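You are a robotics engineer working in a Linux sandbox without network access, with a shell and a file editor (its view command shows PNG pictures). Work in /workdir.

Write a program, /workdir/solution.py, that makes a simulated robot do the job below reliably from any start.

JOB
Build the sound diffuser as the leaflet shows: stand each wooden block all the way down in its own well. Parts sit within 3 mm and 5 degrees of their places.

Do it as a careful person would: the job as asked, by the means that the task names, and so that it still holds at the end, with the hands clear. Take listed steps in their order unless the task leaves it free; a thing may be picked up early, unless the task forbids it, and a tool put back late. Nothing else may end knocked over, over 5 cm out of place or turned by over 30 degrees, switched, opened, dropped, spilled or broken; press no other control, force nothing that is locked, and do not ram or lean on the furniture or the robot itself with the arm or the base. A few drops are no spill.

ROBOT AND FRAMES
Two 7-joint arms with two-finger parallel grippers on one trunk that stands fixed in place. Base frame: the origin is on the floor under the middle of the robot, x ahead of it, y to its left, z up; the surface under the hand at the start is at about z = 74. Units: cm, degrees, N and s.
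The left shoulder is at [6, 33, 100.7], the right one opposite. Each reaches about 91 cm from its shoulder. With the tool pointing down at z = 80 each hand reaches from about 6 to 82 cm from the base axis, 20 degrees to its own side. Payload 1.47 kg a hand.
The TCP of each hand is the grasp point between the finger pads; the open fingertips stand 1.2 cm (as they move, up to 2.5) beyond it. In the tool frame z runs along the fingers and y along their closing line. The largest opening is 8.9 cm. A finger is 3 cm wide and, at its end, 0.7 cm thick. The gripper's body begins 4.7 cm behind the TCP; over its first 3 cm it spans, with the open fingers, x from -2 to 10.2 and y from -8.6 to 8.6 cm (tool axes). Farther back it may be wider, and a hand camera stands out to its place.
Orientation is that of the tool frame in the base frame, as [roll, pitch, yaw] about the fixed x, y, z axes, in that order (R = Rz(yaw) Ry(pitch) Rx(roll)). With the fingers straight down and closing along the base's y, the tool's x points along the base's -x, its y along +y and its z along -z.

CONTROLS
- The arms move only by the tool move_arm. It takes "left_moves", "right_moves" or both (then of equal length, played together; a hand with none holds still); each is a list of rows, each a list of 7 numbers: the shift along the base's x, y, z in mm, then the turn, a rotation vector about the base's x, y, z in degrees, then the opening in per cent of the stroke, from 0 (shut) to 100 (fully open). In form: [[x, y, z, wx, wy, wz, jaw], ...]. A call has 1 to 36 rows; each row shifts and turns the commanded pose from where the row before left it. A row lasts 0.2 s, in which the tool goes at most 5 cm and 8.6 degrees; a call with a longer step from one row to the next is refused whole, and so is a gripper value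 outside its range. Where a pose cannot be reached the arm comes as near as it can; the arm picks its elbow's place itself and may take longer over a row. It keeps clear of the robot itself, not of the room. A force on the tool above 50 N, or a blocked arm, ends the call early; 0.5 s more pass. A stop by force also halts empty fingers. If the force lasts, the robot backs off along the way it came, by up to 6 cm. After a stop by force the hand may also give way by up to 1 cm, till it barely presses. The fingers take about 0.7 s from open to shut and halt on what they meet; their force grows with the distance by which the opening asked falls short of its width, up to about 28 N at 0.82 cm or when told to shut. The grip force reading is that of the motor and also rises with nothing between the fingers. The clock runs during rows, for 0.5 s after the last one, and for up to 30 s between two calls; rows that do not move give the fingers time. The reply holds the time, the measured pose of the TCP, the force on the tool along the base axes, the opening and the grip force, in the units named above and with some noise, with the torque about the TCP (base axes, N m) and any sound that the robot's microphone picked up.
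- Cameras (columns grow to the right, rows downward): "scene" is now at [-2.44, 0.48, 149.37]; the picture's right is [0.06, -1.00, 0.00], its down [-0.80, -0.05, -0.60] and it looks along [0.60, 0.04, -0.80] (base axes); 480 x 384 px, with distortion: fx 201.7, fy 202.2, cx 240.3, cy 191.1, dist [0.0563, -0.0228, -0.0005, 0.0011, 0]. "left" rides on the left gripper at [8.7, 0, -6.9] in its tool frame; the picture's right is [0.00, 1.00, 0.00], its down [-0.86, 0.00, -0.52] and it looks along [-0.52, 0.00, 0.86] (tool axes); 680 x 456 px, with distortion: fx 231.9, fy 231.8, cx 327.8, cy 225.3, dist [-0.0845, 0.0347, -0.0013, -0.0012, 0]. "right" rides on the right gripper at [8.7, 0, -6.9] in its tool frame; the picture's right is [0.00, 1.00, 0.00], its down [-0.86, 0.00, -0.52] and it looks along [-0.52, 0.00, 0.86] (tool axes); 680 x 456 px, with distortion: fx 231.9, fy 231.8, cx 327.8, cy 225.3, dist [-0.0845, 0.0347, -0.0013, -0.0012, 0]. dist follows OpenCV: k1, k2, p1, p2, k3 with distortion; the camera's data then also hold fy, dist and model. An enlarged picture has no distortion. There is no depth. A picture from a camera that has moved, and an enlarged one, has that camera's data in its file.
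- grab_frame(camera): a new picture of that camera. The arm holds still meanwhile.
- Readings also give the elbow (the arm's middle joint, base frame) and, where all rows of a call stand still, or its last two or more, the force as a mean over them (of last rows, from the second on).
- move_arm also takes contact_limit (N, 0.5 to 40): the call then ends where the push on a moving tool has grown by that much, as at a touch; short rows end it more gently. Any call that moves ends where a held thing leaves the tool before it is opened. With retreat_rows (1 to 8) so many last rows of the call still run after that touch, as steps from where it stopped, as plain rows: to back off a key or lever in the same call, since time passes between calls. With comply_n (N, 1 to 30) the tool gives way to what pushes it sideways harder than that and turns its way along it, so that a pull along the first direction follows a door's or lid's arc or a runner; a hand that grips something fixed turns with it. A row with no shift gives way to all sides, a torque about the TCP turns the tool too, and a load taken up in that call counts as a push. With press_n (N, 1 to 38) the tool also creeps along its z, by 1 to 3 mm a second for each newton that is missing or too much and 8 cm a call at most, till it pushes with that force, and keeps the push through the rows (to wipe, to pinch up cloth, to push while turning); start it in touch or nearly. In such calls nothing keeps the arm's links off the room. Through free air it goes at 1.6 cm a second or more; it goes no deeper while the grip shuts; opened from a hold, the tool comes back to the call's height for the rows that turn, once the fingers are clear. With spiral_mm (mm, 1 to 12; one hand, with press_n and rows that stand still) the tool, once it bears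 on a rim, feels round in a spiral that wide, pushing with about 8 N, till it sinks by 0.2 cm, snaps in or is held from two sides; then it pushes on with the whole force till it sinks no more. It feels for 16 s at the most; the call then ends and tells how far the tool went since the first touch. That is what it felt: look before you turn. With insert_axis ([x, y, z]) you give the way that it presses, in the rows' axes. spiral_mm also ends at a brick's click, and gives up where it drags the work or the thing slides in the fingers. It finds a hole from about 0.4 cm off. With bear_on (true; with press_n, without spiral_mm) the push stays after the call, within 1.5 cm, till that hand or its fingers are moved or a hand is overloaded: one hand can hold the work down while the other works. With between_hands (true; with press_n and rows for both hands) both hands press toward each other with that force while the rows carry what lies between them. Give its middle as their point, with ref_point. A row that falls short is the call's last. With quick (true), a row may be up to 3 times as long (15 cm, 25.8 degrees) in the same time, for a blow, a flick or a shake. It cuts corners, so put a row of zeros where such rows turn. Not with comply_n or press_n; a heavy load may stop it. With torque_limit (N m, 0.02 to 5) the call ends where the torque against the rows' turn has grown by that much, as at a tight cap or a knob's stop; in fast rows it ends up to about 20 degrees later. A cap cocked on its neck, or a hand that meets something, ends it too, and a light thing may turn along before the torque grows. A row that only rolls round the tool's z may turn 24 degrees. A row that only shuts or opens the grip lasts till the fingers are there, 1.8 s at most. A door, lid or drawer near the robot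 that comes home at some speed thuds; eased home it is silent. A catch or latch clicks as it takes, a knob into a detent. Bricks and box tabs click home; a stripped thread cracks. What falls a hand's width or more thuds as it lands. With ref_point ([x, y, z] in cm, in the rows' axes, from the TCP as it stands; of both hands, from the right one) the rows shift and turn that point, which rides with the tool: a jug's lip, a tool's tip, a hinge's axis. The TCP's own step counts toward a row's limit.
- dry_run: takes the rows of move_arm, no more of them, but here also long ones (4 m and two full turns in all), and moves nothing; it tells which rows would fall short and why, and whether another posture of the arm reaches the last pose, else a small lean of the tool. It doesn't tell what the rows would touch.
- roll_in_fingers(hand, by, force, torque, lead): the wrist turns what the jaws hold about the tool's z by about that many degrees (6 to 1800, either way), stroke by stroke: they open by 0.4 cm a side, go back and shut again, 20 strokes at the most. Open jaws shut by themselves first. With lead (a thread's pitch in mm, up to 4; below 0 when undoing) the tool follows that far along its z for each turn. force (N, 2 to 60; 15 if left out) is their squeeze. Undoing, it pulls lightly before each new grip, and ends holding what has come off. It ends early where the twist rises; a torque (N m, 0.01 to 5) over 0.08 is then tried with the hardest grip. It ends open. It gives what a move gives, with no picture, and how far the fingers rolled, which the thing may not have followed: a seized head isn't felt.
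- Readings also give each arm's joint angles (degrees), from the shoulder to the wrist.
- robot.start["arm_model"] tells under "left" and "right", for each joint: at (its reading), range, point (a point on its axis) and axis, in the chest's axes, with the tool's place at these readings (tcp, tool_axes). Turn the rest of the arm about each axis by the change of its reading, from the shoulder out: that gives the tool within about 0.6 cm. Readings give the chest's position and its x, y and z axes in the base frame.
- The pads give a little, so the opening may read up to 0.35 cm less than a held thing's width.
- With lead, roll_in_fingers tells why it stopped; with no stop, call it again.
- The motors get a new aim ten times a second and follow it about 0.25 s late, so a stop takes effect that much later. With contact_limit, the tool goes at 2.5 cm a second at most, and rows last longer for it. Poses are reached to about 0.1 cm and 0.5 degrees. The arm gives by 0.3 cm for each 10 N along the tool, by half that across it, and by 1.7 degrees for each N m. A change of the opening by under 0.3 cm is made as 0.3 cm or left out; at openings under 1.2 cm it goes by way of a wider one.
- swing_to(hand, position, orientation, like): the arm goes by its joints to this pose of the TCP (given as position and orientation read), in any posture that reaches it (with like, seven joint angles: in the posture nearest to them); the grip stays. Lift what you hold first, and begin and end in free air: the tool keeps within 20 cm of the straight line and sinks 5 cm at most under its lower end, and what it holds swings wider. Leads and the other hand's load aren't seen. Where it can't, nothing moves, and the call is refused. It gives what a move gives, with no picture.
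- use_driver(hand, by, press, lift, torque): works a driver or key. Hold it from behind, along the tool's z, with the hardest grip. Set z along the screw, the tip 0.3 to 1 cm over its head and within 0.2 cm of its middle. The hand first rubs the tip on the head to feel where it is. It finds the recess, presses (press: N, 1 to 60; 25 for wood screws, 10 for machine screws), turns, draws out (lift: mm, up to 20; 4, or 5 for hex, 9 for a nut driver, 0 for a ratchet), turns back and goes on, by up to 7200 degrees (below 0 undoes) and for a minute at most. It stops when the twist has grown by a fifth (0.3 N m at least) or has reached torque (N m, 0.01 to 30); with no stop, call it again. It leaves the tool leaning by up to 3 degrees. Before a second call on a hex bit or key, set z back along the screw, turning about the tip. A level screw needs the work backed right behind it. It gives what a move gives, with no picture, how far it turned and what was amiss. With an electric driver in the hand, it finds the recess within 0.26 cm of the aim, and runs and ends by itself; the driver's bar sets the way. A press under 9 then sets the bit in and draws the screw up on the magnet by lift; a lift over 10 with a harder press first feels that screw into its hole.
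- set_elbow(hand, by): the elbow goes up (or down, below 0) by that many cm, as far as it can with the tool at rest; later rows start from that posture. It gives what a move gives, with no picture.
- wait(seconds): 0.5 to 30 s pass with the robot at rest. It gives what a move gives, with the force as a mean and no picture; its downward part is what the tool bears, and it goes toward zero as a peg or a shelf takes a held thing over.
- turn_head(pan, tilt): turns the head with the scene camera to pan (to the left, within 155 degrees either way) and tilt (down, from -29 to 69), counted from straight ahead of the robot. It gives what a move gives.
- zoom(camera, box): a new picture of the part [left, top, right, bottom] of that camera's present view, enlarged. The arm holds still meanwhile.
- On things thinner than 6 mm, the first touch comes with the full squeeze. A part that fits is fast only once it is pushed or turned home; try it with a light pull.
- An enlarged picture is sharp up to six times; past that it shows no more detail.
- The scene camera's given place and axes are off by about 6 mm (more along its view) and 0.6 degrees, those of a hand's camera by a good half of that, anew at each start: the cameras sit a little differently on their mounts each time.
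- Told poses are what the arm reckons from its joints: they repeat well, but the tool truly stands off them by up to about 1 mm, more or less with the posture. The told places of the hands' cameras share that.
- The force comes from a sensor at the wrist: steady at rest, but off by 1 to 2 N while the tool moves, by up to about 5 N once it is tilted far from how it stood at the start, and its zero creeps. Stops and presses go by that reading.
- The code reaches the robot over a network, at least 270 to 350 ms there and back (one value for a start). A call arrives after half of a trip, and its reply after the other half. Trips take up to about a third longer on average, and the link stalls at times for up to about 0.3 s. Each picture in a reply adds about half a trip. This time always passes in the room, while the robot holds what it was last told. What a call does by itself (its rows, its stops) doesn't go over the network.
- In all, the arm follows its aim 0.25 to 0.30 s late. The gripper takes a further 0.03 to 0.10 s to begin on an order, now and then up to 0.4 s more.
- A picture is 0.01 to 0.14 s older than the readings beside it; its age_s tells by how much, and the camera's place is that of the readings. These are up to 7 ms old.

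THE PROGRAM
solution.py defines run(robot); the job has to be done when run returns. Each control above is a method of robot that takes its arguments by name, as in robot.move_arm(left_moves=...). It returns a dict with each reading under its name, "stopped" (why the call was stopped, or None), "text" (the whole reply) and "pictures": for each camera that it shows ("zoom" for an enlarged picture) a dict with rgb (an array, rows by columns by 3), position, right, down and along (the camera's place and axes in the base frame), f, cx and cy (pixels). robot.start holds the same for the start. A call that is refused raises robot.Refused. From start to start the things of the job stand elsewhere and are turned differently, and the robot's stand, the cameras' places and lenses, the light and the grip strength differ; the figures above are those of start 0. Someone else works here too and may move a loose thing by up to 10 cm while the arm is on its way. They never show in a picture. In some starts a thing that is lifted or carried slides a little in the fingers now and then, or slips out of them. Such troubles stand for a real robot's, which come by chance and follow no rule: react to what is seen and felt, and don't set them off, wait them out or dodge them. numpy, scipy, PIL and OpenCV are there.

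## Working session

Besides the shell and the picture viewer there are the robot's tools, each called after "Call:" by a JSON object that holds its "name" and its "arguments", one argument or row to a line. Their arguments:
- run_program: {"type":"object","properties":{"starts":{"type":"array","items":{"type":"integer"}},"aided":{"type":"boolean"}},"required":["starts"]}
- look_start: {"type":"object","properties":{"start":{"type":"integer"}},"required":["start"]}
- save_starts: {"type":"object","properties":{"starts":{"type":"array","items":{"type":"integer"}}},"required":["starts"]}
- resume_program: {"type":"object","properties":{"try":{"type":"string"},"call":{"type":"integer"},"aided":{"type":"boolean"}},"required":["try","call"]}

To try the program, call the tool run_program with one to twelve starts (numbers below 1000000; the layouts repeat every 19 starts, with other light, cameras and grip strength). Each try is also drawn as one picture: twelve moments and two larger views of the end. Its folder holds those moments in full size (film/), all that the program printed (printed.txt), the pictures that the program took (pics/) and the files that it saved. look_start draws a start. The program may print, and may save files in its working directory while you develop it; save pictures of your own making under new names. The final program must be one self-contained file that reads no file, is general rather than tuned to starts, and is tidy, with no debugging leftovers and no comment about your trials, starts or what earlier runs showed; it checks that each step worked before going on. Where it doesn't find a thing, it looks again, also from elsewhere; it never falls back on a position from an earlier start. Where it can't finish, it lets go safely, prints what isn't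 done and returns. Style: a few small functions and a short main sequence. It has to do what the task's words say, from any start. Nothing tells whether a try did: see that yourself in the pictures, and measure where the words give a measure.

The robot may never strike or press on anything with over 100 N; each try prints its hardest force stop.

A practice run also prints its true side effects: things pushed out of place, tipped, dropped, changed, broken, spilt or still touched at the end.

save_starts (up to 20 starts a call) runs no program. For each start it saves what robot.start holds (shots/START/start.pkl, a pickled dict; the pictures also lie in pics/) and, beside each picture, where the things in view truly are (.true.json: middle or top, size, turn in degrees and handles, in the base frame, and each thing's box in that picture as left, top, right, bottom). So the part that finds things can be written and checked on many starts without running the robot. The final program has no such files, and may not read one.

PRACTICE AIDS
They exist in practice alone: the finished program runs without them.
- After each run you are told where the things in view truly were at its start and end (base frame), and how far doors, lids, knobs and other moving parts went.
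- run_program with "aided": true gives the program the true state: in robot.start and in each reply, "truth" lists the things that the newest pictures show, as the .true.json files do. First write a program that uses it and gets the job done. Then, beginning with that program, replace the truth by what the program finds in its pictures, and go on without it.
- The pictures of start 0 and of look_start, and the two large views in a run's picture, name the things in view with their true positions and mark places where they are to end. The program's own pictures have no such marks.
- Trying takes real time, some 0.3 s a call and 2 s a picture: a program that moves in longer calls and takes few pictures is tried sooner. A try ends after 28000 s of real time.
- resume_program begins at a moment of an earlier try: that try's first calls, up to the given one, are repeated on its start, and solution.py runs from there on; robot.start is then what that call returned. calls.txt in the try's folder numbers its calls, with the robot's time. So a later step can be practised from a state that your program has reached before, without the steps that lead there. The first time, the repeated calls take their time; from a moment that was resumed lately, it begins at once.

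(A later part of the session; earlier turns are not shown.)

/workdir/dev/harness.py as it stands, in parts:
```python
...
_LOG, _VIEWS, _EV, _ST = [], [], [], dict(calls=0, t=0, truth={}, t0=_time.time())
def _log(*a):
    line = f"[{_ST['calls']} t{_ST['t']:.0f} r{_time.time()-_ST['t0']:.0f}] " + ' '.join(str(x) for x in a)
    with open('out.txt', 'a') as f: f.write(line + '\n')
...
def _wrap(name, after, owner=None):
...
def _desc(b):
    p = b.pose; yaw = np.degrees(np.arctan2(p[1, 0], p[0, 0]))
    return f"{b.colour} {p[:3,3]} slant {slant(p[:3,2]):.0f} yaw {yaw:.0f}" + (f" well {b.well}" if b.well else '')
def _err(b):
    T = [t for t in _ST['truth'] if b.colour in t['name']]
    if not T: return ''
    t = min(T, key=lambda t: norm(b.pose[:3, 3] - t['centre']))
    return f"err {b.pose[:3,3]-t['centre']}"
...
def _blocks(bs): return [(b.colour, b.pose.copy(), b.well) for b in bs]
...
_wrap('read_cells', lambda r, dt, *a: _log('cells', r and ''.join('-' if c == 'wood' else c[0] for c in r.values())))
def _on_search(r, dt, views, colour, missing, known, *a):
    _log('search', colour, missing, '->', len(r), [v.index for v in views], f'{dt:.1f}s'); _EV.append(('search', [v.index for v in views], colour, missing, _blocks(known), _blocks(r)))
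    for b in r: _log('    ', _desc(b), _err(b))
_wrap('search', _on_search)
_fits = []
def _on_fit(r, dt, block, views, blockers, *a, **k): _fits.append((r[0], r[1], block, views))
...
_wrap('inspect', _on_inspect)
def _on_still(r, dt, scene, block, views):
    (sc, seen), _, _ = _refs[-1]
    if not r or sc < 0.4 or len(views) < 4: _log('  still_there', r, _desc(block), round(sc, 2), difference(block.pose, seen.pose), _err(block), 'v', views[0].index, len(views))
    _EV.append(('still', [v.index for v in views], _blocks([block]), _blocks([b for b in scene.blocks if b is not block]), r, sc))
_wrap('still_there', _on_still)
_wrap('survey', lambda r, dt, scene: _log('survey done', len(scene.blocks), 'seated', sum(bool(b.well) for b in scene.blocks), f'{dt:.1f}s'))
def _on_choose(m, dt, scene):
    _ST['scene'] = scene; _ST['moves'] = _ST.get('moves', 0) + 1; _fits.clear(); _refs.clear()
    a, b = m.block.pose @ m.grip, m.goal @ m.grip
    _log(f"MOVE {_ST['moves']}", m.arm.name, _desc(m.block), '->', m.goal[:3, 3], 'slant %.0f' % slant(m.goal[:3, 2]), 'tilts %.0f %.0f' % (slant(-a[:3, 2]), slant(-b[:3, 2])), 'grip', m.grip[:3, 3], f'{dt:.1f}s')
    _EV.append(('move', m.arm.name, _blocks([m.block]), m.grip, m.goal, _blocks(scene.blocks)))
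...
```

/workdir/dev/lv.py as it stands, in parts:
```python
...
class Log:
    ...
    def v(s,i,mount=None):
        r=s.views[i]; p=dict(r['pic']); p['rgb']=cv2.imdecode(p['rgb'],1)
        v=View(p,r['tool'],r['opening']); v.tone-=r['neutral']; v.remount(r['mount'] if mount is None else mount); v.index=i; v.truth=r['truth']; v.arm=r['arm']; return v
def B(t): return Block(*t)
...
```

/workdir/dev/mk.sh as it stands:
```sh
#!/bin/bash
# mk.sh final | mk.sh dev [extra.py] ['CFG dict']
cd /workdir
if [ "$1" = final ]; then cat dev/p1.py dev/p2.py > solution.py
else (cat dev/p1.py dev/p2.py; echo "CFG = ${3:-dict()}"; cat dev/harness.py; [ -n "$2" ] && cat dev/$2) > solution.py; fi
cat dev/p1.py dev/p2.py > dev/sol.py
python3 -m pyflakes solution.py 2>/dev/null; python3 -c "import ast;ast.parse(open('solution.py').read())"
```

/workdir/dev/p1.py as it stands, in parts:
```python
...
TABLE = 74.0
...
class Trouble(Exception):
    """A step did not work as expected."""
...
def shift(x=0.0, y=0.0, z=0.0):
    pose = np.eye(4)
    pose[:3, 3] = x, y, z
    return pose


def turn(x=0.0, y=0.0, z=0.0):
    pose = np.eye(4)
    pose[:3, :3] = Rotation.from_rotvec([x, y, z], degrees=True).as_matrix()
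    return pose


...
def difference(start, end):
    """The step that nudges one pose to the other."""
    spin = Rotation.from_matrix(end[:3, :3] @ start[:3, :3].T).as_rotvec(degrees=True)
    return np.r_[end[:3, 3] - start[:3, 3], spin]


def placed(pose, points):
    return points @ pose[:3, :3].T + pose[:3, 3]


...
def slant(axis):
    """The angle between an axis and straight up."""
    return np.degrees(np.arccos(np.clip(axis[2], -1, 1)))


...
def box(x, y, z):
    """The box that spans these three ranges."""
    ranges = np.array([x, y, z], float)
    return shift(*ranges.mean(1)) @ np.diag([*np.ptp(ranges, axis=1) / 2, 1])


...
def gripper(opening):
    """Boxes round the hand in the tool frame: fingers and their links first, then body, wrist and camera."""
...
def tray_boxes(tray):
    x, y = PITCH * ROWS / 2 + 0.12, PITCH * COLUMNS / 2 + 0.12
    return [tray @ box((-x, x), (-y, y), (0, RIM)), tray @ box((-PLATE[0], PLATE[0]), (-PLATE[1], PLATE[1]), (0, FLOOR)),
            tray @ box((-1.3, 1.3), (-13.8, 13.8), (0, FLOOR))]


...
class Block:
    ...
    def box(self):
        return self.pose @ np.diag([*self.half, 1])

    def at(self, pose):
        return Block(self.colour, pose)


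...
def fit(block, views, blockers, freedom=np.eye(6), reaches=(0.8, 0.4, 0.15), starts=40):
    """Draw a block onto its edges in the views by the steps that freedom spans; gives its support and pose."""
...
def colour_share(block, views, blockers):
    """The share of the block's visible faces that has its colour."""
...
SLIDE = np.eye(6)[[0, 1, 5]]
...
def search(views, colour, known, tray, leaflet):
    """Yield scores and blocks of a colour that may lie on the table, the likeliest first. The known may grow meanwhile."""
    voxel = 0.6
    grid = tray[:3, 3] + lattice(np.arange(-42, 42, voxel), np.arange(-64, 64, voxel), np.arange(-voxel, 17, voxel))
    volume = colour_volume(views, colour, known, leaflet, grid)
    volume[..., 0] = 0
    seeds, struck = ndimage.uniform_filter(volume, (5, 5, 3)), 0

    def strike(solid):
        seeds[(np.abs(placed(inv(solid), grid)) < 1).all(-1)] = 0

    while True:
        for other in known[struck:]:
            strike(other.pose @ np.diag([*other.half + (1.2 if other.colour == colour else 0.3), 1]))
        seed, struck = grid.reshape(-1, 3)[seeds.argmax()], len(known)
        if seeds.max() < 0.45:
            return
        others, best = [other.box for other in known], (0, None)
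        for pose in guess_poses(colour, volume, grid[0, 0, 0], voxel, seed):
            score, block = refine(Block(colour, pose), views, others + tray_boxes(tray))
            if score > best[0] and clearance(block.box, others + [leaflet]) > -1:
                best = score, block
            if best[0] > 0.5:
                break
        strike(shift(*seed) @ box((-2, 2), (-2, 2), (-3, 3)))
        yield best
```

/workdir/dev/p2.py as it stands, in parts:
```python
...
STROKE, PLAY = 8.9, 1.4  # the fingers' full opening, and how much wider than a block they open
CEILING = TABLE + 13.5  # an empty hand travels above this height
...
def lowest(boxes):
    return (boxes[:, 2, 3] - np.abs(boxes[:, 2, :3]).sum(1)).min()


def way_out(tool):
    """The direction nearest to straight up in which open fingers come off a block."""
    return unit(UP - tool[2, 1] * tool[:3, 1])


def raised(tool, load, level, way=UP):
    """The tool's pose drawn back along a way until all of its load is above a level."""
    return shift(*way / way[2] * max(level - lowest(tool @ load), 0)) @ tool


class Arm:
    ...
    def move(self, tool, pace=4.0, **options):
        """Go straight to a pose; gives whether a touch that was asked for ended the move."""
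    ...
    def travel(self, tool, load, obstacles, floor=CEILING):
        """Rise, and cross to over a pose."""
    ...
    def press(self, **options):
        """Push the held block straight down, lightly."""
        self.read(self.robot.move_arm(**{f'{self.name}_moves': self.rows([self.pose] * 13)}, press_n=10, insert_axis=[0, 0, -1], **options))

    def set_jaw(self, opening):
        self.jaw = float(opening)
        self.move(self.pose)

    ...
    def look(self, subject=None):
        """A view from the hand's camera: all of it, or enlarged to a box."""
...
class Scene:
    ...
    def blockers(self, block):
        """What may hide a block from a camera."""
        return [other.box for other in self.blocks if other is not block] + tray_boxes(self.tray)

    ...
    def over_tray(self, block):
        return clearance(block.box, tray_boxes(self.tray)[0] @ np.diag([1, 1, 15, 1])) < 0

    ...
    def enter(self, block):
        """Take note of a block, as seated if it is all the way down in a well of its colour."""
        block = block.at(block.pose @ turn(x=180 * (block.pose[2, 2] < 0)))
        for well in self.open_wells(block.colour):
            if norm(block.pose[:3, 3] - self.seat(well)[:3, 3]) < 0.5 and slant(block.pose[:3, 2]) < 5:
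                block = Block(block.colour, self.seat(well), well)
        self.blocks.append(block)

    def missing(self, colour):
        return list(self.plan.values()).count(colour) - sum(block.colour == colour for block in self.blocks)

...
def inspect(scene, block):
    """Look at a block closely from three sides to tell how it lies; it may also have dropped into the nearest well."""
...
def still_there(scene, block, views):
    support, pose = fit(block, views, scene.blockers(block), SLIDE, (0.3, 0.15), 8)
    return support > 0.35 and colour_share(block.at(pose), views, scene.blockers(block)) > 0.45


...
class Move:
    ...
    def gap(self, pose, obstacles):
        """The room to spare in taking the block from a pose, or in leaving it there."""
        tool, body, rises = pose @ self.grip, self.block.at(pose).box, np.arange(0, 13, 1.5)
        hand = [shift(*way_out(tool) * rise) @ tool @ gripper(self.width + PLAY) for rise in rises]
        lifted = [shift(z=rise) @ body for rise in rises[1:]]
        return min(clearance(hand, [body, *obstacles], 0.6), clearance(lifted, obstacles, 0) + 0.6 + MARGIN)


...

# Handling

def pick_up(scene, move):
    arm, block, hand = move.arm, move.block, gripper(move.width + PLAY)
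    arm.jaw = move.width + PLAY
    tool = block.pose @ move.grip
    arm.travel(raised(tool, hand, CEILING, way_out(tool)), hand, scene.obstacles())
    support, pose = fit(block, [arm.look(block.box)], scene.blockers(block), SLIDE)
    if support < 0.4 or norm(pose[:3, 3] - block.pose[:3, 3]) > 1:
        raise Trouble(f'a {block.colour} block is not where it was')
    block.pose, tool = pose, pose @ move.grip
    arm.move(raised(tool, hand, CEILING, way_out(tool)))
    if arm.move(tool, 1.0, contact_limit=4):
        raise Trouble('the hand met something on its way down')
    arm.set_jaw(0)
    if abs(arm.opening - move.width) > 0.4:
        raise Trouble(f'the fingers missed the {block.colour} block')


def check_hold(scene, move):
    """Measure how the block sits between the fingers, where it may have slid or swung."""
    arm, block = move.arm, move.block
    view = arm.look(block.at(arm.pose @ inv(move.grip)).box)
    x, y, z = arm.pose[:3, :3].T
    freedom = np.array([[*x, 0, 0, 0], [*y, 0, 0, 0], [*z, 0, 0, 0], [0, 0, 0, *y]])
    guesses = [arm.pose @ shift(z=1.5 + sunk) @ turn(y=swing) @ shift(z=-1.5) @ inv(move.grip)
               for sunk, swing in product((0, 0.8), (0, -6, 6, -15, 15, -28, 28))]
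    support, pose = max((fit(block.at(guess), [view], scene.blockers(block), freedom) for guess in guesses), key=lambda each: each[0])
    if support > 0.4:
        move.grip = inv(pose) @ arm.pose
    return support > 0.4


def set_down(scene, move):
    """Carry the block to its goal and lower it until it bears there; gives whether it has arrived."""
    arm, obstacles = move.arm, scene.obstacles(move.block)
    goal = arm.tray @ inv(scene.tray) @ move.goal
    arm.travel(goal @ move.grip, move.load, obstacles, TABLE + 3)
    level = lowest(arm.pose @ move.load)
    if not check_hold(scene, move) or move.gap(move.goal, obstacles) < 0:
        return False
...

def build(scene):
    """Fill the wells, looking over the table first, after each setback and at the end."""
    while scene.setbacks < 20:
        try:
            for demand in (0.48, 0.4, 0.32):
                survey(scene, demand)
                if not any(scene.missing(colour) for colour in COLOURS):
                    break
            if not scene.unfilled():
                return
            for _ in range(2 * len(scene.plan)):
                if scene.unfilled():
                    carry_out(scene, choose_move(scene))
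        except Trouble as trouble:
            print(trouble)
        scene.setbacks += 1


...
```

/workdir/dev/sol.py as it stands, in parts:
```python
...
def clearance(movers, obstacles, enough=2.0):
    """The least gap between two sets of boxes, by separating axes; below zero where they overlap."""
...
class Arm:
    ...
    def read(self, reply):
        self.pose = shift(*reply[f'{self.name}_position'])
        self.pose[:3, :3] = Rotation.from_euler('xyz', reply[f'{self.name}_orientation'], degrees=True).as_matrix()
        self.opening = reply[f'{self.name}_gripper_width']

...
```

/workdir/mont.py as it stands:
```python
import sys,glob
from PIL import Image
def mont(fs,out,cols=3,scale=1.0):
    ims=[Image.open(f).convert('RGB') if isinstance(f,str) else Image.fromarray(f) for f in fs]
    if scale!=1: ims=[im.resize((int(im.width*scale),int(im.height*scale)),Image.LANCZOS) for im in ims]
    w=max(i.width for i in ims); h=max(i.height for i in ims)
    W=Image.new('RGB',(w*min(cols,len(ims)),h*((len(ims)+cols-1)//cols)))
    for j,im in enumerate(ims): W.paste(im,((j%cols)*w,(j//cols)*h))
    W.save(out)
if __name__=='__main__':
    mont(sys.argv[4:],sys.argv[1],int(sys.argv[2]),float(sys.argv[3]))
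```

```bash
cd /workdir && cat > dev/tryvar.sh <<'E'
#!/bin/bash
# tryvar.sh test.py 'old' 'new' ... : run a test on a patched copy of the program
t=$1; shift
python3 - "$@" <<'P'
import sys
p=open('/workdir/dev/p1.py').read()+open('/workdir/dev/p2.py').read()
for a,b in zip(sys.argv[1::2],sys.argv[2::2]):
    assert p.count(a)==1,(p.count(a),a); p=p.replace(a,b)
open('/workdir/dev/sol.py','w').write(p)
P
OMP_NUM_THREADS=1 python3 /workdir/dev/$t; cat /workdir/dev/p1.py /workdir/dev/p2.py > /workdir/dev/sol.py
E
chmod +x dev/tryvar.sh; A='np.linspace(0.1, 0.9, 2 + int(2 * norm(np.subtract(end, start))))'; A2='np.linspace(0.1, 0.9, 9 if start[2] else 2 + int(height / 3))'
echo A; dev/tryvar.sh t_hold.py "$A" "$A2" | grep -E "brown|teal|s$" | cut -c1-200
echo AB; dev/tryvar.sh t_hold.py "$A" "$A2" 'for t in (-0.12, 0, 0.12)' 'for t in np.linspace(-0.18, 0.18, 7)' | grep -E "brown|teal|s$"| cut -c1-200
echo AC; dev/tryvar.sh t_hold.py "$A" "$A2" 'np.hypot(0.6 * pixel, 0.025)' 'np.hypot(0.6 * pixel, 0.04)' | grep -E "brown|teal|s$"| cut -c1-200
```

```text
A
0 teal 56 bad 0 mean [ 0.04 -0.   -0.04 -0.09] sd [0.08 0.11 0.08 0.25] 
0 brown 53 bad 3 mean [ 0.03 -0.01 -0.04 -0.13] sd [0.1  0.1  0.06 0.35] 31/601(0.3 0.7 4) 33/136(0.3 -0.1 0) 38/156(0.3 -0.0 1)
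1 teal 56 bad 1 mean [ 0.04 -0.   -0.04 -0.09] sd [0.09 0.11 0.08 0.24] 41/366(2.1 -0.9 35)
1 brown 53 bad 5 mean [ 0.03 -0.   -0.04 -0.19] sd [0.1  0.1  0.06 0.33] 31/181(0.3 -0.0 1) 31/601(0.3 0.7 4) 31/686(0.3 -0.1 1) 33/136(0.3 -0.1 0) 38/156(0.3 -0.0 1)
91s
AB
0 teal 56 bad 0 mean [ 0.04 -0.   -0.04 -0.09] sd [0.09 0.11 0.08 0.25] 
0 brown 53 bad 5 mean [ 0.03 -0.01 -0.05 -0.19] sd [0.1  0.1  0.06 0.32] 31/601(0.3 0.7 4) 31/686(0.6 -0.2 2) 33/136(0.3 -0.1 0) 33/144(0.4 0.0 2) 38/156(0.3 -0.0 1)
1 teal 56 bad 1 mean [ 0.04 -0.01 -0.04 -0.08] sd [0.08 0.11 0.08 0.25] 30/263(2.3 -0.8 35)
1 brown 53 bad 2 mean [ 0.03  0.   -0.06 -0.21] sd [0.1  0.1  0.07 0.36] 31/181(0.3 -0.0 1) 33/136(0.3 -0.1 0)
124s
AC
0 teal 56 bad 0 mean [ 0.04 -0.   -0.05 -0.09] sd [0.09 0.11 0.08 0.29] 
0 brown 53 bad 3 mean [ 0.03 -0.01 -0.06 -0.22] sd [0.1  0.1  0.06 0.31] 31/601(0.3 0.7 4) 33/136(0.3 -0.1 0) 38/156(0.3 -0.0 1)
1 teal 56 bad 1 mean [ 0.04  0.   -0.05 -0.09] sd [0.09 0.11 0.08 0.29] 31/386(0.9 -0.7 -8)
1 brown 53 bad 3 mean [ 0.04 -0.   -0.06 -0.25] sd [0.1  0.1  0.06 0.31] 31/601(0.3 0.7 4) 33/136(0.3 -0.1 0) 41/404(4.9 -1.3 44)
95s
```

```bash
cd /workdir && python3 - <<'E'
p=open('dev/p1.py').read()
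def sub(a,b):
    global p
    assert p.count(a)==1,(p.count(a),a); p=p.replace(a,b)
sub('np.linspace(0.1, 0.9, 2 + int(2 * norm(np.subtract(end, start))))','np.linspace(0.1, 0.9, 9 if start[2] else 2 + int(height / 3))')
sub('np.hypot(0.6 * pixel, 0.025)','np.hypot(0.6 * pixel, 0.035)')
open('dev/p1.py','w').write(p)
p=open('dev/p2.py').read()
a,b=p.index('# Handling'),p.index('def build(')
p=p[:a]+'''# Handling

def pick_up(scene, move):
    """Look whether the block is still there, and grip it."""
    arm, block, hand = move.arm, move.block, gripper(move.width + PLAY)
    arm.jaw = move.width + PLAY
    tool = block.pose @ move.grip
    arm.travel(raised(tool, hand, CEILING, way_out(tool)), hand, scene.obstacles())
    support, pose = fit(block, [arm.look(block.box)], scene.blockers(block), SLIDE)
    if support < 0.45 or norm(pose[:3, 3] - block.pose[:3, 3]) > 1:
        raise Trouble(f'the {block.colour} block is not where it was')
    block.pose, tool = pose, pose @ move.grip
    arm.move(raised(tool, hand, CEILING, way_out(tool)))
    if arm.move(tool, 1.0, contact_limit=4):
        raise Trouble('the hand met something on its way down')
    arm.set_jaw(0)
    if abs(arm.opening - move.width) > 0.3:
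        raise Trouble(f'the fingers missed the {block.colour} block')


def check_hold(scene, move):
    """Measure how the block sits between the fingers, where it may have slid or swung; gives whether it is there."""
    arm, block, fits = move.arm, move.block, []
    view = arm.look(block.at(arm.pose @ inv(move.grip)).box)
    x, y, z = arm.pose[:3, :3].T
    freedom = np.array([[*x, 0, 0, 0], [*y, 0, 0, 0], [*z, 0, 0, 0], [0, 0, 0, *y]])
    for sunk, swing in product((0, 0.8, 1.6), (0, -7, 7, -18, 18)):
        guess = arm.pose @ shift(z=1.5 + sunk) @ turn(y=swing) @ shift(z=-1.5) @ inv(move.grip)
        support, pose = fit(block.at(guess), [view], scene.blockers(block), freedom)
        fits.append((support - 0.005 * norm(difference(arm.pose @ inv(move.grip), pose)[3:]), pose))
    support, pose = max(fits, key=lambda each: each[0])
    if support > 0.45:
        move.grip = inv(pose) @ arm.pose
    return support > 0.45


def set_down(scene, move):
    """Carry the block to its goal and lower it until it bears there; gives whether it is all the way down."""
    arm, obstacles = move.arm, scene.obstacles(move.block)
    goal = arm.tray @ inv(scene.tray) @ move.goal
    arm.travel(goal @ move.grip, move.load, obstacles, TABLE + 3)
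    level = lowest(arm.pose @ move.load)
    if not check_hold(scene, move) or move.gap(move.goal, obstacles) < 0:
        return False
    tool = goal @ move.grip
    arm.move(raised(tool, move.load, level))
    if arm.move(shift(z=1.7) @ tool, 1.0, contact_limit=4) or not arm.move(shift(z=-0.7) @ tool, 0.2, contact_limit=8):
        return False
    if scene.over_tray(move.block.at(move.goal)):
        arm.press(comply_n=1.5)
        if arm.pose[2, 3] - tool[2, 3] > 0.3:
            arm.press(spiral_mm=4)
    return abs(arm.pose[2, 3] - tool[2, 3]) < 0.3


def let_go(move):
    arm, hand = move.arm, gripper(move.width + PLAY)
    arm.set_jaw(move.width + PLAY)
    arm.move(raised(arm.pose, hand, max(CEILING, lowest(arm.pose @ hand) + 5), way_out(arm.pose)), 2.5)


def deliver(scene, move):
    """Set the held block down at its goal; failing that, lower it where it was taken."""
    arm, taken = move.arm, move.arm.pose
    try:
        if not any(set_down(scene, move) for _ in range(3)):
            raise Trouble(f'the {move.block.colour} block would not go down')
    except Trouble:
        if arm.opening > move.width - 0.3:
            arm.travel(taken, move.load, scene.obstacles(move.block), TABLE + 3)
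            arm.move(shift(z=-0.5) @ taken, 0.3, contact_limit=4)
        raise


def carry_out(scene, move):
    """Take a block to its goal and see that it stays there. Whatever happens, the hand ends empty and clear."""
    try:
        pick_up(scene, move)
        deliver(scene, move)
    finally:
        scene.blocks.remove(move.block)
        let_go(move)
    block = scene.enter(move.block.at(move.goal))
    if not still_there(scene, block, [move.arm.look(block.box)]):
        raise Trouble(f'the {block.colour} block is not seen where it was put')


'''+p[b:]
sub('''        self.blocks.append(block)
''','''        self.blocks.append(block)
        return block
''')
open('dev/p2.py','w').write(p)

h=open('dev/harness.py').read()
a,b=h.index('def _on_search('),h.index('_fits = []')
h=h[:a]+'''_search = search
def search(views, colour, known, *a):
    _EV.append(('search', [v.index for v in views], colour, _ST['scene'].missing(colour), _blocks(known))); t = _time.process_time()
    for sc, b in _search(views, colour, known, *a):
        _log('search', colour, 'v', views[0].index, round(sc, 2), b and _desc(b), b and _err(b), f'{_time.process_time() - t:.1f}s'); yield sc, b
        t = _time.process_time()
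'''+h[b:]
a,b=h.index('def _on_still('),h.index("_wrap('still_there'")
h=h[:a]+'''def _on_still(r, dt, scene, block, views):
    sc, pose = _fits[-1][:2]
    if not r or sc < 0.4 or len(views) < 4: _log('  still_there', r, _desc(block), round(sc, 2), round(colour_share(block.at(pose), views, scene.blockers(block)), 2), difference(block.pose, pose)[[0, 1, 5]], _err(block), 'v', views[0].index, len(views))
    _EV.append(('still', [v.index for v in views], _blocks([block]), _blocks([b for b in scene.blocks if b is not block]), r, sc))
'''+h[b:]
h=h.replace("_wrap('survey', lambda r, dt, scene: _log('survey done',","_wrap('survey', lambda r, dt, scene, demand: _log('survey done', demand,")
h=h.replace("def _on_choose(m, dt, scene):","_wrap('build', lambda *a: None)\ndef _on_choose(m, dt, scene):")
open('dev/harness.py','w').write(h)
E
dev/mk.sh dev; sed -i 's/colour_shares(\(.*\)); *$/colour_share(\1)/' dev/lv.py; OMP_NUM_THREADS=1 python3 dev/t_hold.py | cut -c1-200
cat > dev/t_insp.py <<'E'
import sys,os,time; sys.path.insert(0,'/workdir/dev')
from lv import *
from multiprocessing import Pool
from types import SimpleNamespace as NS
def scene_of(L,blocks):
    s=object.__new__(Scene); s.tray,s.leaflet,s.plan,s.blocks,s.setbacks=L.tray,L.leaflet,L.plan,[B(t) for t in blocks],1
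    s.fixtures=[box((0, 120), (-80, 80), (TABLE - 5, TABLE)),*tray_boxes(L.tray),L.leaflet]; return s
def err(b,v):
    T=[t for t in v.truth if b.colour in t['name']]
    return min(norm(b.pose[:3,3]-t['centre']) for t in T) if T else -1
def one(d):
    L=Log(d+'/log.pkl'); out=[]; st=int(d.split('start')[1])
    for e in L.events:
        if e[0]=='inspect':
            V=[L.v(i) for i in e[1]]; sol.close_views=lambda *a:V
            sc,b=sol.inspect(scene_of(L,e[3]),B(e[2][0])); out.append(f"{st}/{e[1][0]} {b.colour[0]} {sc:.2f} e{err(b,V[0]):.1f} s{min(slant(b.pose[:3,2]),slant(-b.pose[:3,2])):.0f}")
    return out
if __name__=='__main__':
    print(' | '.join(sum(Pool(2).map(one,sorted(glob.glob('/workdir/runs/'+os.environ.get('RUN','012')+'_start*'))),[])))
E
OMP_NUM_THREADS=1 python3 dev/t_insp.py
```

```text
0 white 59 bad 4 mean [ 0.07  0.01 -0.05  0.13] sd [0.09 0.1  0.06 0.32] 18/49(0.3 -0.2 1) 30/166(0.1 0.0 2) 36/89(0.3 -0.1 -0) 41/52(-0.1 0.5 -0)
0 orange 67 bad 1 mean [ 0.04  0.01 -0.05 -0.  ] sd [0.09 0.09 0.08 0.25] 18/91(0.1 0.4 -0)
0 teal 56 bad 0 mean [ 0.04 -0.   -0.04 -0.09] sd [0.09 0.11 0.08 0.27] 
0 brown 53 bad 2 mean [ 0.03 -0.   -0.05 -0.19] sd [0.09 0.09 0.06 0.32] 31/601(0.3 0.7 4) 33/136(0.3 -0.1 0)
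1 white 59 bad 4 mean [ 0.07  0.01 -0.05  0.11] sd [0.09 0.1  0.07 0.31] 18/49(0.3 -0.2 1) 30/166(-0.1 0.1 -5) 36/89(0.3 -0.1 -0) 41/52(-0.1 0.5 -0)
1 orange 67 bad 2 mean [ 0.04  0.01 -0.05 -0.02] sd [0.09 0.09 0.08 0.25] 18/91(0.1 0.4 -0) 39/73(0.3 -0.1 0)
1 teal 56 bad 0 mean [ 0.04 -0.   -0.04 -0.09] sd [0.09 0.11 0.08 0.29] 
1 brown 53 bad 2 mean [ 0.03 -0.   -0.05 -0.21] sd [0.1  0.1  0.06 0.31] 31/601(0.3 0.7 4) 33/136(0.3 -0.1 0)
102s
18/45 w 0.73 e0.2 s0 | 18/70 w 0.72 e0.2 s0 | 18/87 w 0.73 e0.1 s0 | 18/141 b 0.72 e0.1 s0 | 18/163 b 0.69 e15.5 s0 | 30/44 w 0.77 e0.2 s0 | 30/64 o 0.69 e0.1 s0 | 30/67 w 0.55 e0.2 s1 | 30/84 w 0.62 e0.2 s0 | 30/138 w 0.61 e0.3 s0 | 30/141 w 0.62 e0.3 s68 | 30/162 w 0.59 e0.2 s0 | 30/183 w 0.63 e0.3 s0 | 30/214 w 0.65 e0.3 s0 | 30/243 o 0.62 e0.1 s0 | 31/58 w 0.73 e0.2 s0 | 31/79 w 0.69 e0.3 s0 | 31/219 b 0.59 e9.1 s0 | 31/222 t 0.58 e0.3 s15 | 31/225 o 0.60 e0.3 s12 | 31/305 b 0.66 e0.3 s55 | 31/346 w 0.75 e0.3 s0 | 31/364 t 0.63 e0.1 s90 | 31/382 t 0.74 e0.1 s90 | 31/503 b 0.58 e9.1 s0 | 31/506 t 0.54 e0.2 s13 | 31/509 o 0.62 e0.3 s9 | 31/531 b 0.55 e0.3 s60 | 31/561 b 0.71 e0.1 s90 | 31/623 t 0.64 e0.4 s0 | 31/626 w 0.69 e0.3 s1 | 31/643 o 0.64 e0.3 s0 | 31/678 b 0.64 e11.1 s0 | 32/46 w 0.74 e0.1 s0 | 32/67 w 0.75 e0.1 s0 | 32/84 w 0.73 e0.2 s0 | 33/50 w 0.63 e0.2 s1 | 33/63 w 0.73 e0.2 s0 | 33/80 w 0.65 e0.2 s1 | 35/44 w 0.75 e0.1 s0 | 35/61 w 0.55 e0.1 s1 | 35/82 w 0.68 e0.1 s0 | 35/99 w 0.75 e0.1 s0 | 36/54 w 0.71 e0.2 s1 | 36/71 w 0.75 e0.2 s0 | 36/85 w 0.79 e0.2 s0 | 36/111 o 0.67 e0.1 s0 | 38/44 w 0.74 e0.1 s0 | 38/61 w 0.75 e0.2 s0 | 38/78 w 0.67 e0.2 s0 | 38/95 w 0.73 e0.2 s0 | 38/112 w 0.76 e0.1 s0 | 39/49 w 0.61 e0.1 s0 | 39/126 b 0.57 e0.2 s0 | 40/45 w 0.71 e0.1 s0 | 40/62 w 0.67 e0.1 s0 | 40/79 w 0.73 e0.2 s0 | 40/117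 o 0.69 e0.1 s0 | 40/145 t 0.71 e0.2 s0 | 41/48 w 0.69 e0.2 s0 | 41/69 w 0.78 e0.2 s0 | 41/86 w 0.73 e0.1 s0 | 41/106 o 0.63 e0.2 s0 | 41/130 o 0.70 e0.1 s0 | 41/150 o 0.73 e0.1 s0 | 41/170 o 0.61 e0.1 s0 | 41/190 o 0.57 e0.2 s0 | 41/210 o 0.58 e0.1 s0 | 41/230 o 0.69 e0.2 s0 | 41/244 o 0.64 e0.1 s0 | 41/258 o 0.57 e0.2 s0 | 41/278 o 0.65 e0.2 s0 | 41/298 o 0.59 e0.1 s0 | 41/318 o 0.59 e0.2 s0 | 41/338 o 0.60 e0.1 s0 | 41/380 t 0.88 e0.1 s90
```

```bash
cd /workdir && cat > dev/t_search.py <<'E'
import sys,os,time; sys.path.insert(0,'/workdir/dev')
from lv import *
from multiprocessing import Pool
def one(job):
    d,k=job; L=Log(d+'/log.pkl'); st=int(d.split('start')[1]); e=L.events[k]
    V=[L.v(i) for i in e[1]]; known=[B(t) for t in e[4]]; missing=e[3]; s=f"{st}/{e[1][0]} {e[2][0]}{missing}:"; t=time.time()
    later=[B(x[4][0]) for x in L.events[k:] if x[0]=='inspect' and x[4][0][0]==e[2]]
    T=[np.array(t['centre']) for v in V for t in v.truth if e[2] in t['name']]+([b.pose[:3,3] for b in later] if e[2]=='brown' else [])
    if e[2]=='brown': T+=[t[1][:3,3] for x in L.events if x[0]=='move' for t in x[5] if t[0]=='brown']
    for sc,b in islice(sol.search(V,e[2],known,L.tray,L.leaflet),missing+3):
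        if b is None: s+=' none'; continue
        er=min(norm(b.pose[:3,3]-c) for c in T)
        if er<1.5 and sc>.15: s+=f' {sc:.2f}'+(f'(e{er:.1f})' if er>.4 else ''); known.append(b); missing-=1
        else: s+=f' X{sc:.2f}'+str(b.pose[:3,3].round().astype(int).tolist()).replace(' ','')
        if not missing: break
    return s+(' MISS' if missing else '')
if __name__=='__main__':
    jobs=[]
    for d in sorted(glob.glob('/workdir/runs/'+os.environ.get('RUN','012')+'_start*')):
        L=Log(d+'/log.pkl')
        jobs+=[(d,k) for k,e in enumerate(L.events) if e[0]=='search' and eval(os.environ.get('SEL','True'),dict(e=e,st=int(d.split('start')[1]),k=k))]
    print(' | '.join(Pool(2).map(one,jobs,1)))
E
SEL="st in (30,31) and (e[1][0]<440 and e[2]!='orange')" OMP_NUM_THREADS=1 python3 dev/t_search.py
```

```text
30/20 b4: 0.49 0.56 0.53 0.69 | 30/20 t4: 0.45 0.63 0.54(e0.6) 0.51 | 30/20 w5: 0.50(e0.6) 0.57 0.55(e0.4) 0.54 0.54 | 30/34 w1: 0.36(e1.1) | 30/51 w1: 0.37(e0.6) | 30/74 w1: 0.40(e1.1) | 30/94 w1: 0.32(e1.0) | 30/107 w1: 0.32(e0.9) | 30/117 w1: 0.32(e1.0) | 30/128 w2: 0.56 0.48 | 30/152 w1: 0.39(e1.1) | 30/173 w1: 0.38(e1.1) | 30/198 w1: 0.38(e1.1) | 31/22 b4: 0.50 0.54 none 0.47 none none none MISS | 31/22 t4: 0.55 0.52 0.67 0.62 | 31/22 w5: 0.59 0.53 0.53 0.60 0.58 | 31/32 b1: 0.45 | 31/48 w1: 0.38 | 31/69 w1: 0.39(e1.0) | 31/126 b1: 0.35 | 31/148 b1: 0.31 | 31/161 b1: 0.34 | 31/191 b2: 0.46 none 0.31 | 31/191 t1: 0.42 | 31/191 w1: MISS | 31/228 b1: 0.15(e0.4) | 31/228 w1: MISS | 31/253 b1: 0.19 | 31/253 w1: MISS | 31/283 b1: 0.39 | 31/283 w1: MISS | 31/308 w1: MISS | 31/318 w1: MISS | 31/336 w1: 0.37(e0.4) | 31/354 t1: 0.58 | 31/372 t1: 0.55 | 31/405 b1: 0.36 | 31/418 b1: 0.33
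```

```bash
cd /workdir && cat > /tmp/a.py <<'E'
import sys; sys.path.insert(0,'/workdir/dev')
from lv import *
L=Log('012_start31')
e=[e for e in L.events if e[0]=='search'][0]; V=[L.v(i) for i in e[1]]
mv=[e for e in L.events if e[0]=='move'][0]
for t in mv[5]:
    if t[0]=='brown': print(t[1][:3,3],clearance(B(t).box,[L.leaflet],9))
g=sol.guess_poses
def gp(*a):
    r=g(*a); print('seed',a[4],[(p[:3,3].round(1).tolist(),round(slant(p[:3,2]))) for p in r[:3]]); return r
sol.guess_poses=gp
known=[]
for sc,b in islice(sol.search(V,'brown',known,L.tray,L.leaflet),6):
    print(sc,b and b.pose[:3,3])
    if sc>.35: known.append(b)
print(L.leaflet[:3,3],L.leaflet[:3,:3])
E
python3 /tmp/a.py
```

```text
[70.86 20.6  79.25] 5.027624796476083
[ 49.66 -17.91  79.25] 9
[45.76  6.67 79.25] 9
[74.85 14.36 79.25] 1.4617108140960635
seed [70.63 20.33 76.4 ] [([70.8, 20.5, 79.2], 0), ([70.8, 20.5, 79.2], 0), ([72.6, 17.5, 75.8], 90)]
0.4988541995758621 [70.86 20.6  79.25]
seed [ 49.63 -18.07  81.2 ] [([49.6, -18.0, 79.2], 0), ([49.6, -18.0, 79.2], 0), ([49.6, -17.9, 79.2], 5)]
0.5426822360821559 [ 49.66 -17.9   79.25]
seed [74.83 14.33 74.6 ] [([72.6, 17.5, 75.8], 90), ([72.6, 17.5, 75.8], 90), ([72.6, 17.6, 75.8], 90)]
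0 None
seed [45.43  6.53 82.4 ] [([45.7, 6.7, 79.2], 0), ([45.7, 6.8, 79.2], 0), ([45.7, 6.7, 79.3], 176)]
0.46978708346361575 [45.76  6.68 79.25]
seed [74.23 14.33 77.6 ] [([72.6, 17.5, 75.8], 90), ([72.6, 17.4, 75.8], 90), ([72.8, 17.7, 75.8], 90)]
0 None
seed [74.83 16.73 75.8 ] [([70.8, 20.5, 79.2], 0), ([70.9, 20.5, 79.2], 0), ([72.6, 17.5, 75.8], 90)]
0 None
[91.99 14.72 84.55] [[ 7.01  0.39 -6.65]
 [-0.12 22.5   0.12]
 [14.38  0.    3.24]]
```

```bash
cd /workdir && python3 - <<'E'
p=open('dev/p1.py').read()
def sub(a,b):
    global p
    assert p.count(a)==1,(p.count(a),a); p=p.replace(a,b)
sub('''    def strike(solid):
        seeds[(np.abs(placed(inv(solid), grid)) < 1).all(-1)] = 0

    while True:
        for other in known[struck:]:
            strike(other.pose @ np.diag([*other.half + (1.2 if other.colour == colour else 0.3), 1]))
''','''    while True:
        for other in known[struck:]:
            outside = (np.abs(placed(inv(other.pose), grid)) - other.half).max(-1)
            volume[outside < -0.3], seeds[outside < (1.2 if other.colour == colour else 0.3)] = 0, 0
''')
sub('''        strike(shift(*seed) @ box((-2, 2), (-2, 2), (-3, 3)))
''','''        seeds[(np.abs(grid - seed) < [2, 2, 3]).all(-1)] = 0
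''')
sub('''len(known)

    while''','''len(known)
    while''') if False else None
p=p.replace("(5, 5, 3)), 0\n\n    while","(5, 5, 3)), 0\n    while")
open('dev/p1.py','w').write(p)
E
dev/mk.sh dev; SEL="e[1][0]<30" OMP_NUM_THREADS=1 python3 dev/t_search.py | sed 's/(e0.[0-9])//g'
```

```text
18/20 b4: 0.66 0.82 0.68 0.61 | 18/20 t4: 0.67 0.76 0.78 0.72 | 18/20 o5: 0.60 0.60 0.63 0.61 0.60 | 18/20 w5: 0.66 0.73 0.72 0.68 0.63 | 30/20 b4: 0.49 0.56 0.53 0.69 | 30/20 t4: 0.45 0.63 0.54 0.51 | 30/20 o5: 0.47 0.42 0.36 0.51 0.45 | 30/20 w5: 0.51 0.57 0.55 0.54 0.54 | 31/22 b4: 0.50 0.54 0.52 0.47 | 31/22 t4: 0.55 0.52 0.67 0.62 | 31/22 o5: 0.47 0.48 0.51 0.45 0.45 | 31/22 w5: 0.59 0.53 0.53 0.60 0.58 | 32/22 b4: 0.54 0.62 0.60 0.65 | 32/22 t4: 0.70 0.67 0.69 0.69 | 32/22 o5: 0.50 0.56 0.46 0.52 0.49 | 32/22 w5: 0.62 0.61 0.58 0.61 0.62 | 33/22 b4: 0.61 0.58 0.71 0.60 | 33/22 t4: 0.65 0.68 0.67 0.74 | 33/22 o5: 0.54 0.53 0.57 0.49 0.48 | 33/22 w5: 0.64 0.65 0.63 0.60 0.69 | 35/20 b4: 0.60 0.66 0.52 0.71 | 35/20 t4: 0.65 0.68 0.71 0.72 | 35/20 o5: 0.61 0.54 0.51 0.54 0.55 | 35/20 w5: 0.61 0.65 0.66 0.66 0.63 | 36/22 b4: 0.60 0.60 0.68 0.69 | 36/22 t4: 0.69 0.71 0.69 0.69 | 36/22 o5: 0.52 0.55 0.59 0.58 0.45 | 36/22 w5: 0.69 0.61 0.66 0.61 0.62 | 38/20 b4: 0.67 0.66 0.61 0.63 | 38/20 t4: 0.71 0.66 0.71 0.58 | 38/20 o5: 0.54 0.55 0.46 0.55 0.52 | 38/20 w5: 0.63 0.70 0.63 0.62 0.62 | 39/20 b4: 0.65 0.69 0.58 0.65 | 39/20 t4: 0.71 0.66 0.69 0.61 | 39/20 o5: 0.50 0.55 0.45 0.54 0.51 | 39/20 w5: 0.66 0.61 0.58 0.70 0.69 | 40/21 b4: 0.71 0.65 0.59 0.58 | 40/21 t4: 0.72 0.76 0.68 0.73 | 40/21 o5: 0.61 0.64 0.54 0.60 0.51 | 40/21 w5: 0.60 0.64 0.68 0.64 0.66 | 41/20 b4: 0.62 0.61 0.55 0.63 | 41/20 t4: 0.68 0.63 0.63 0.74 | 41/20 o5: 0.49 0.51 0.50 0.59 0.57 | 41/20 w5: 0.62 0.62 0.60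 0.60 0.57
```

```bash
cd /workdir
dev/mk.sh dev "" "dict(drop=0.13,drops=6,late=True)"
```

```text
(no output)
```

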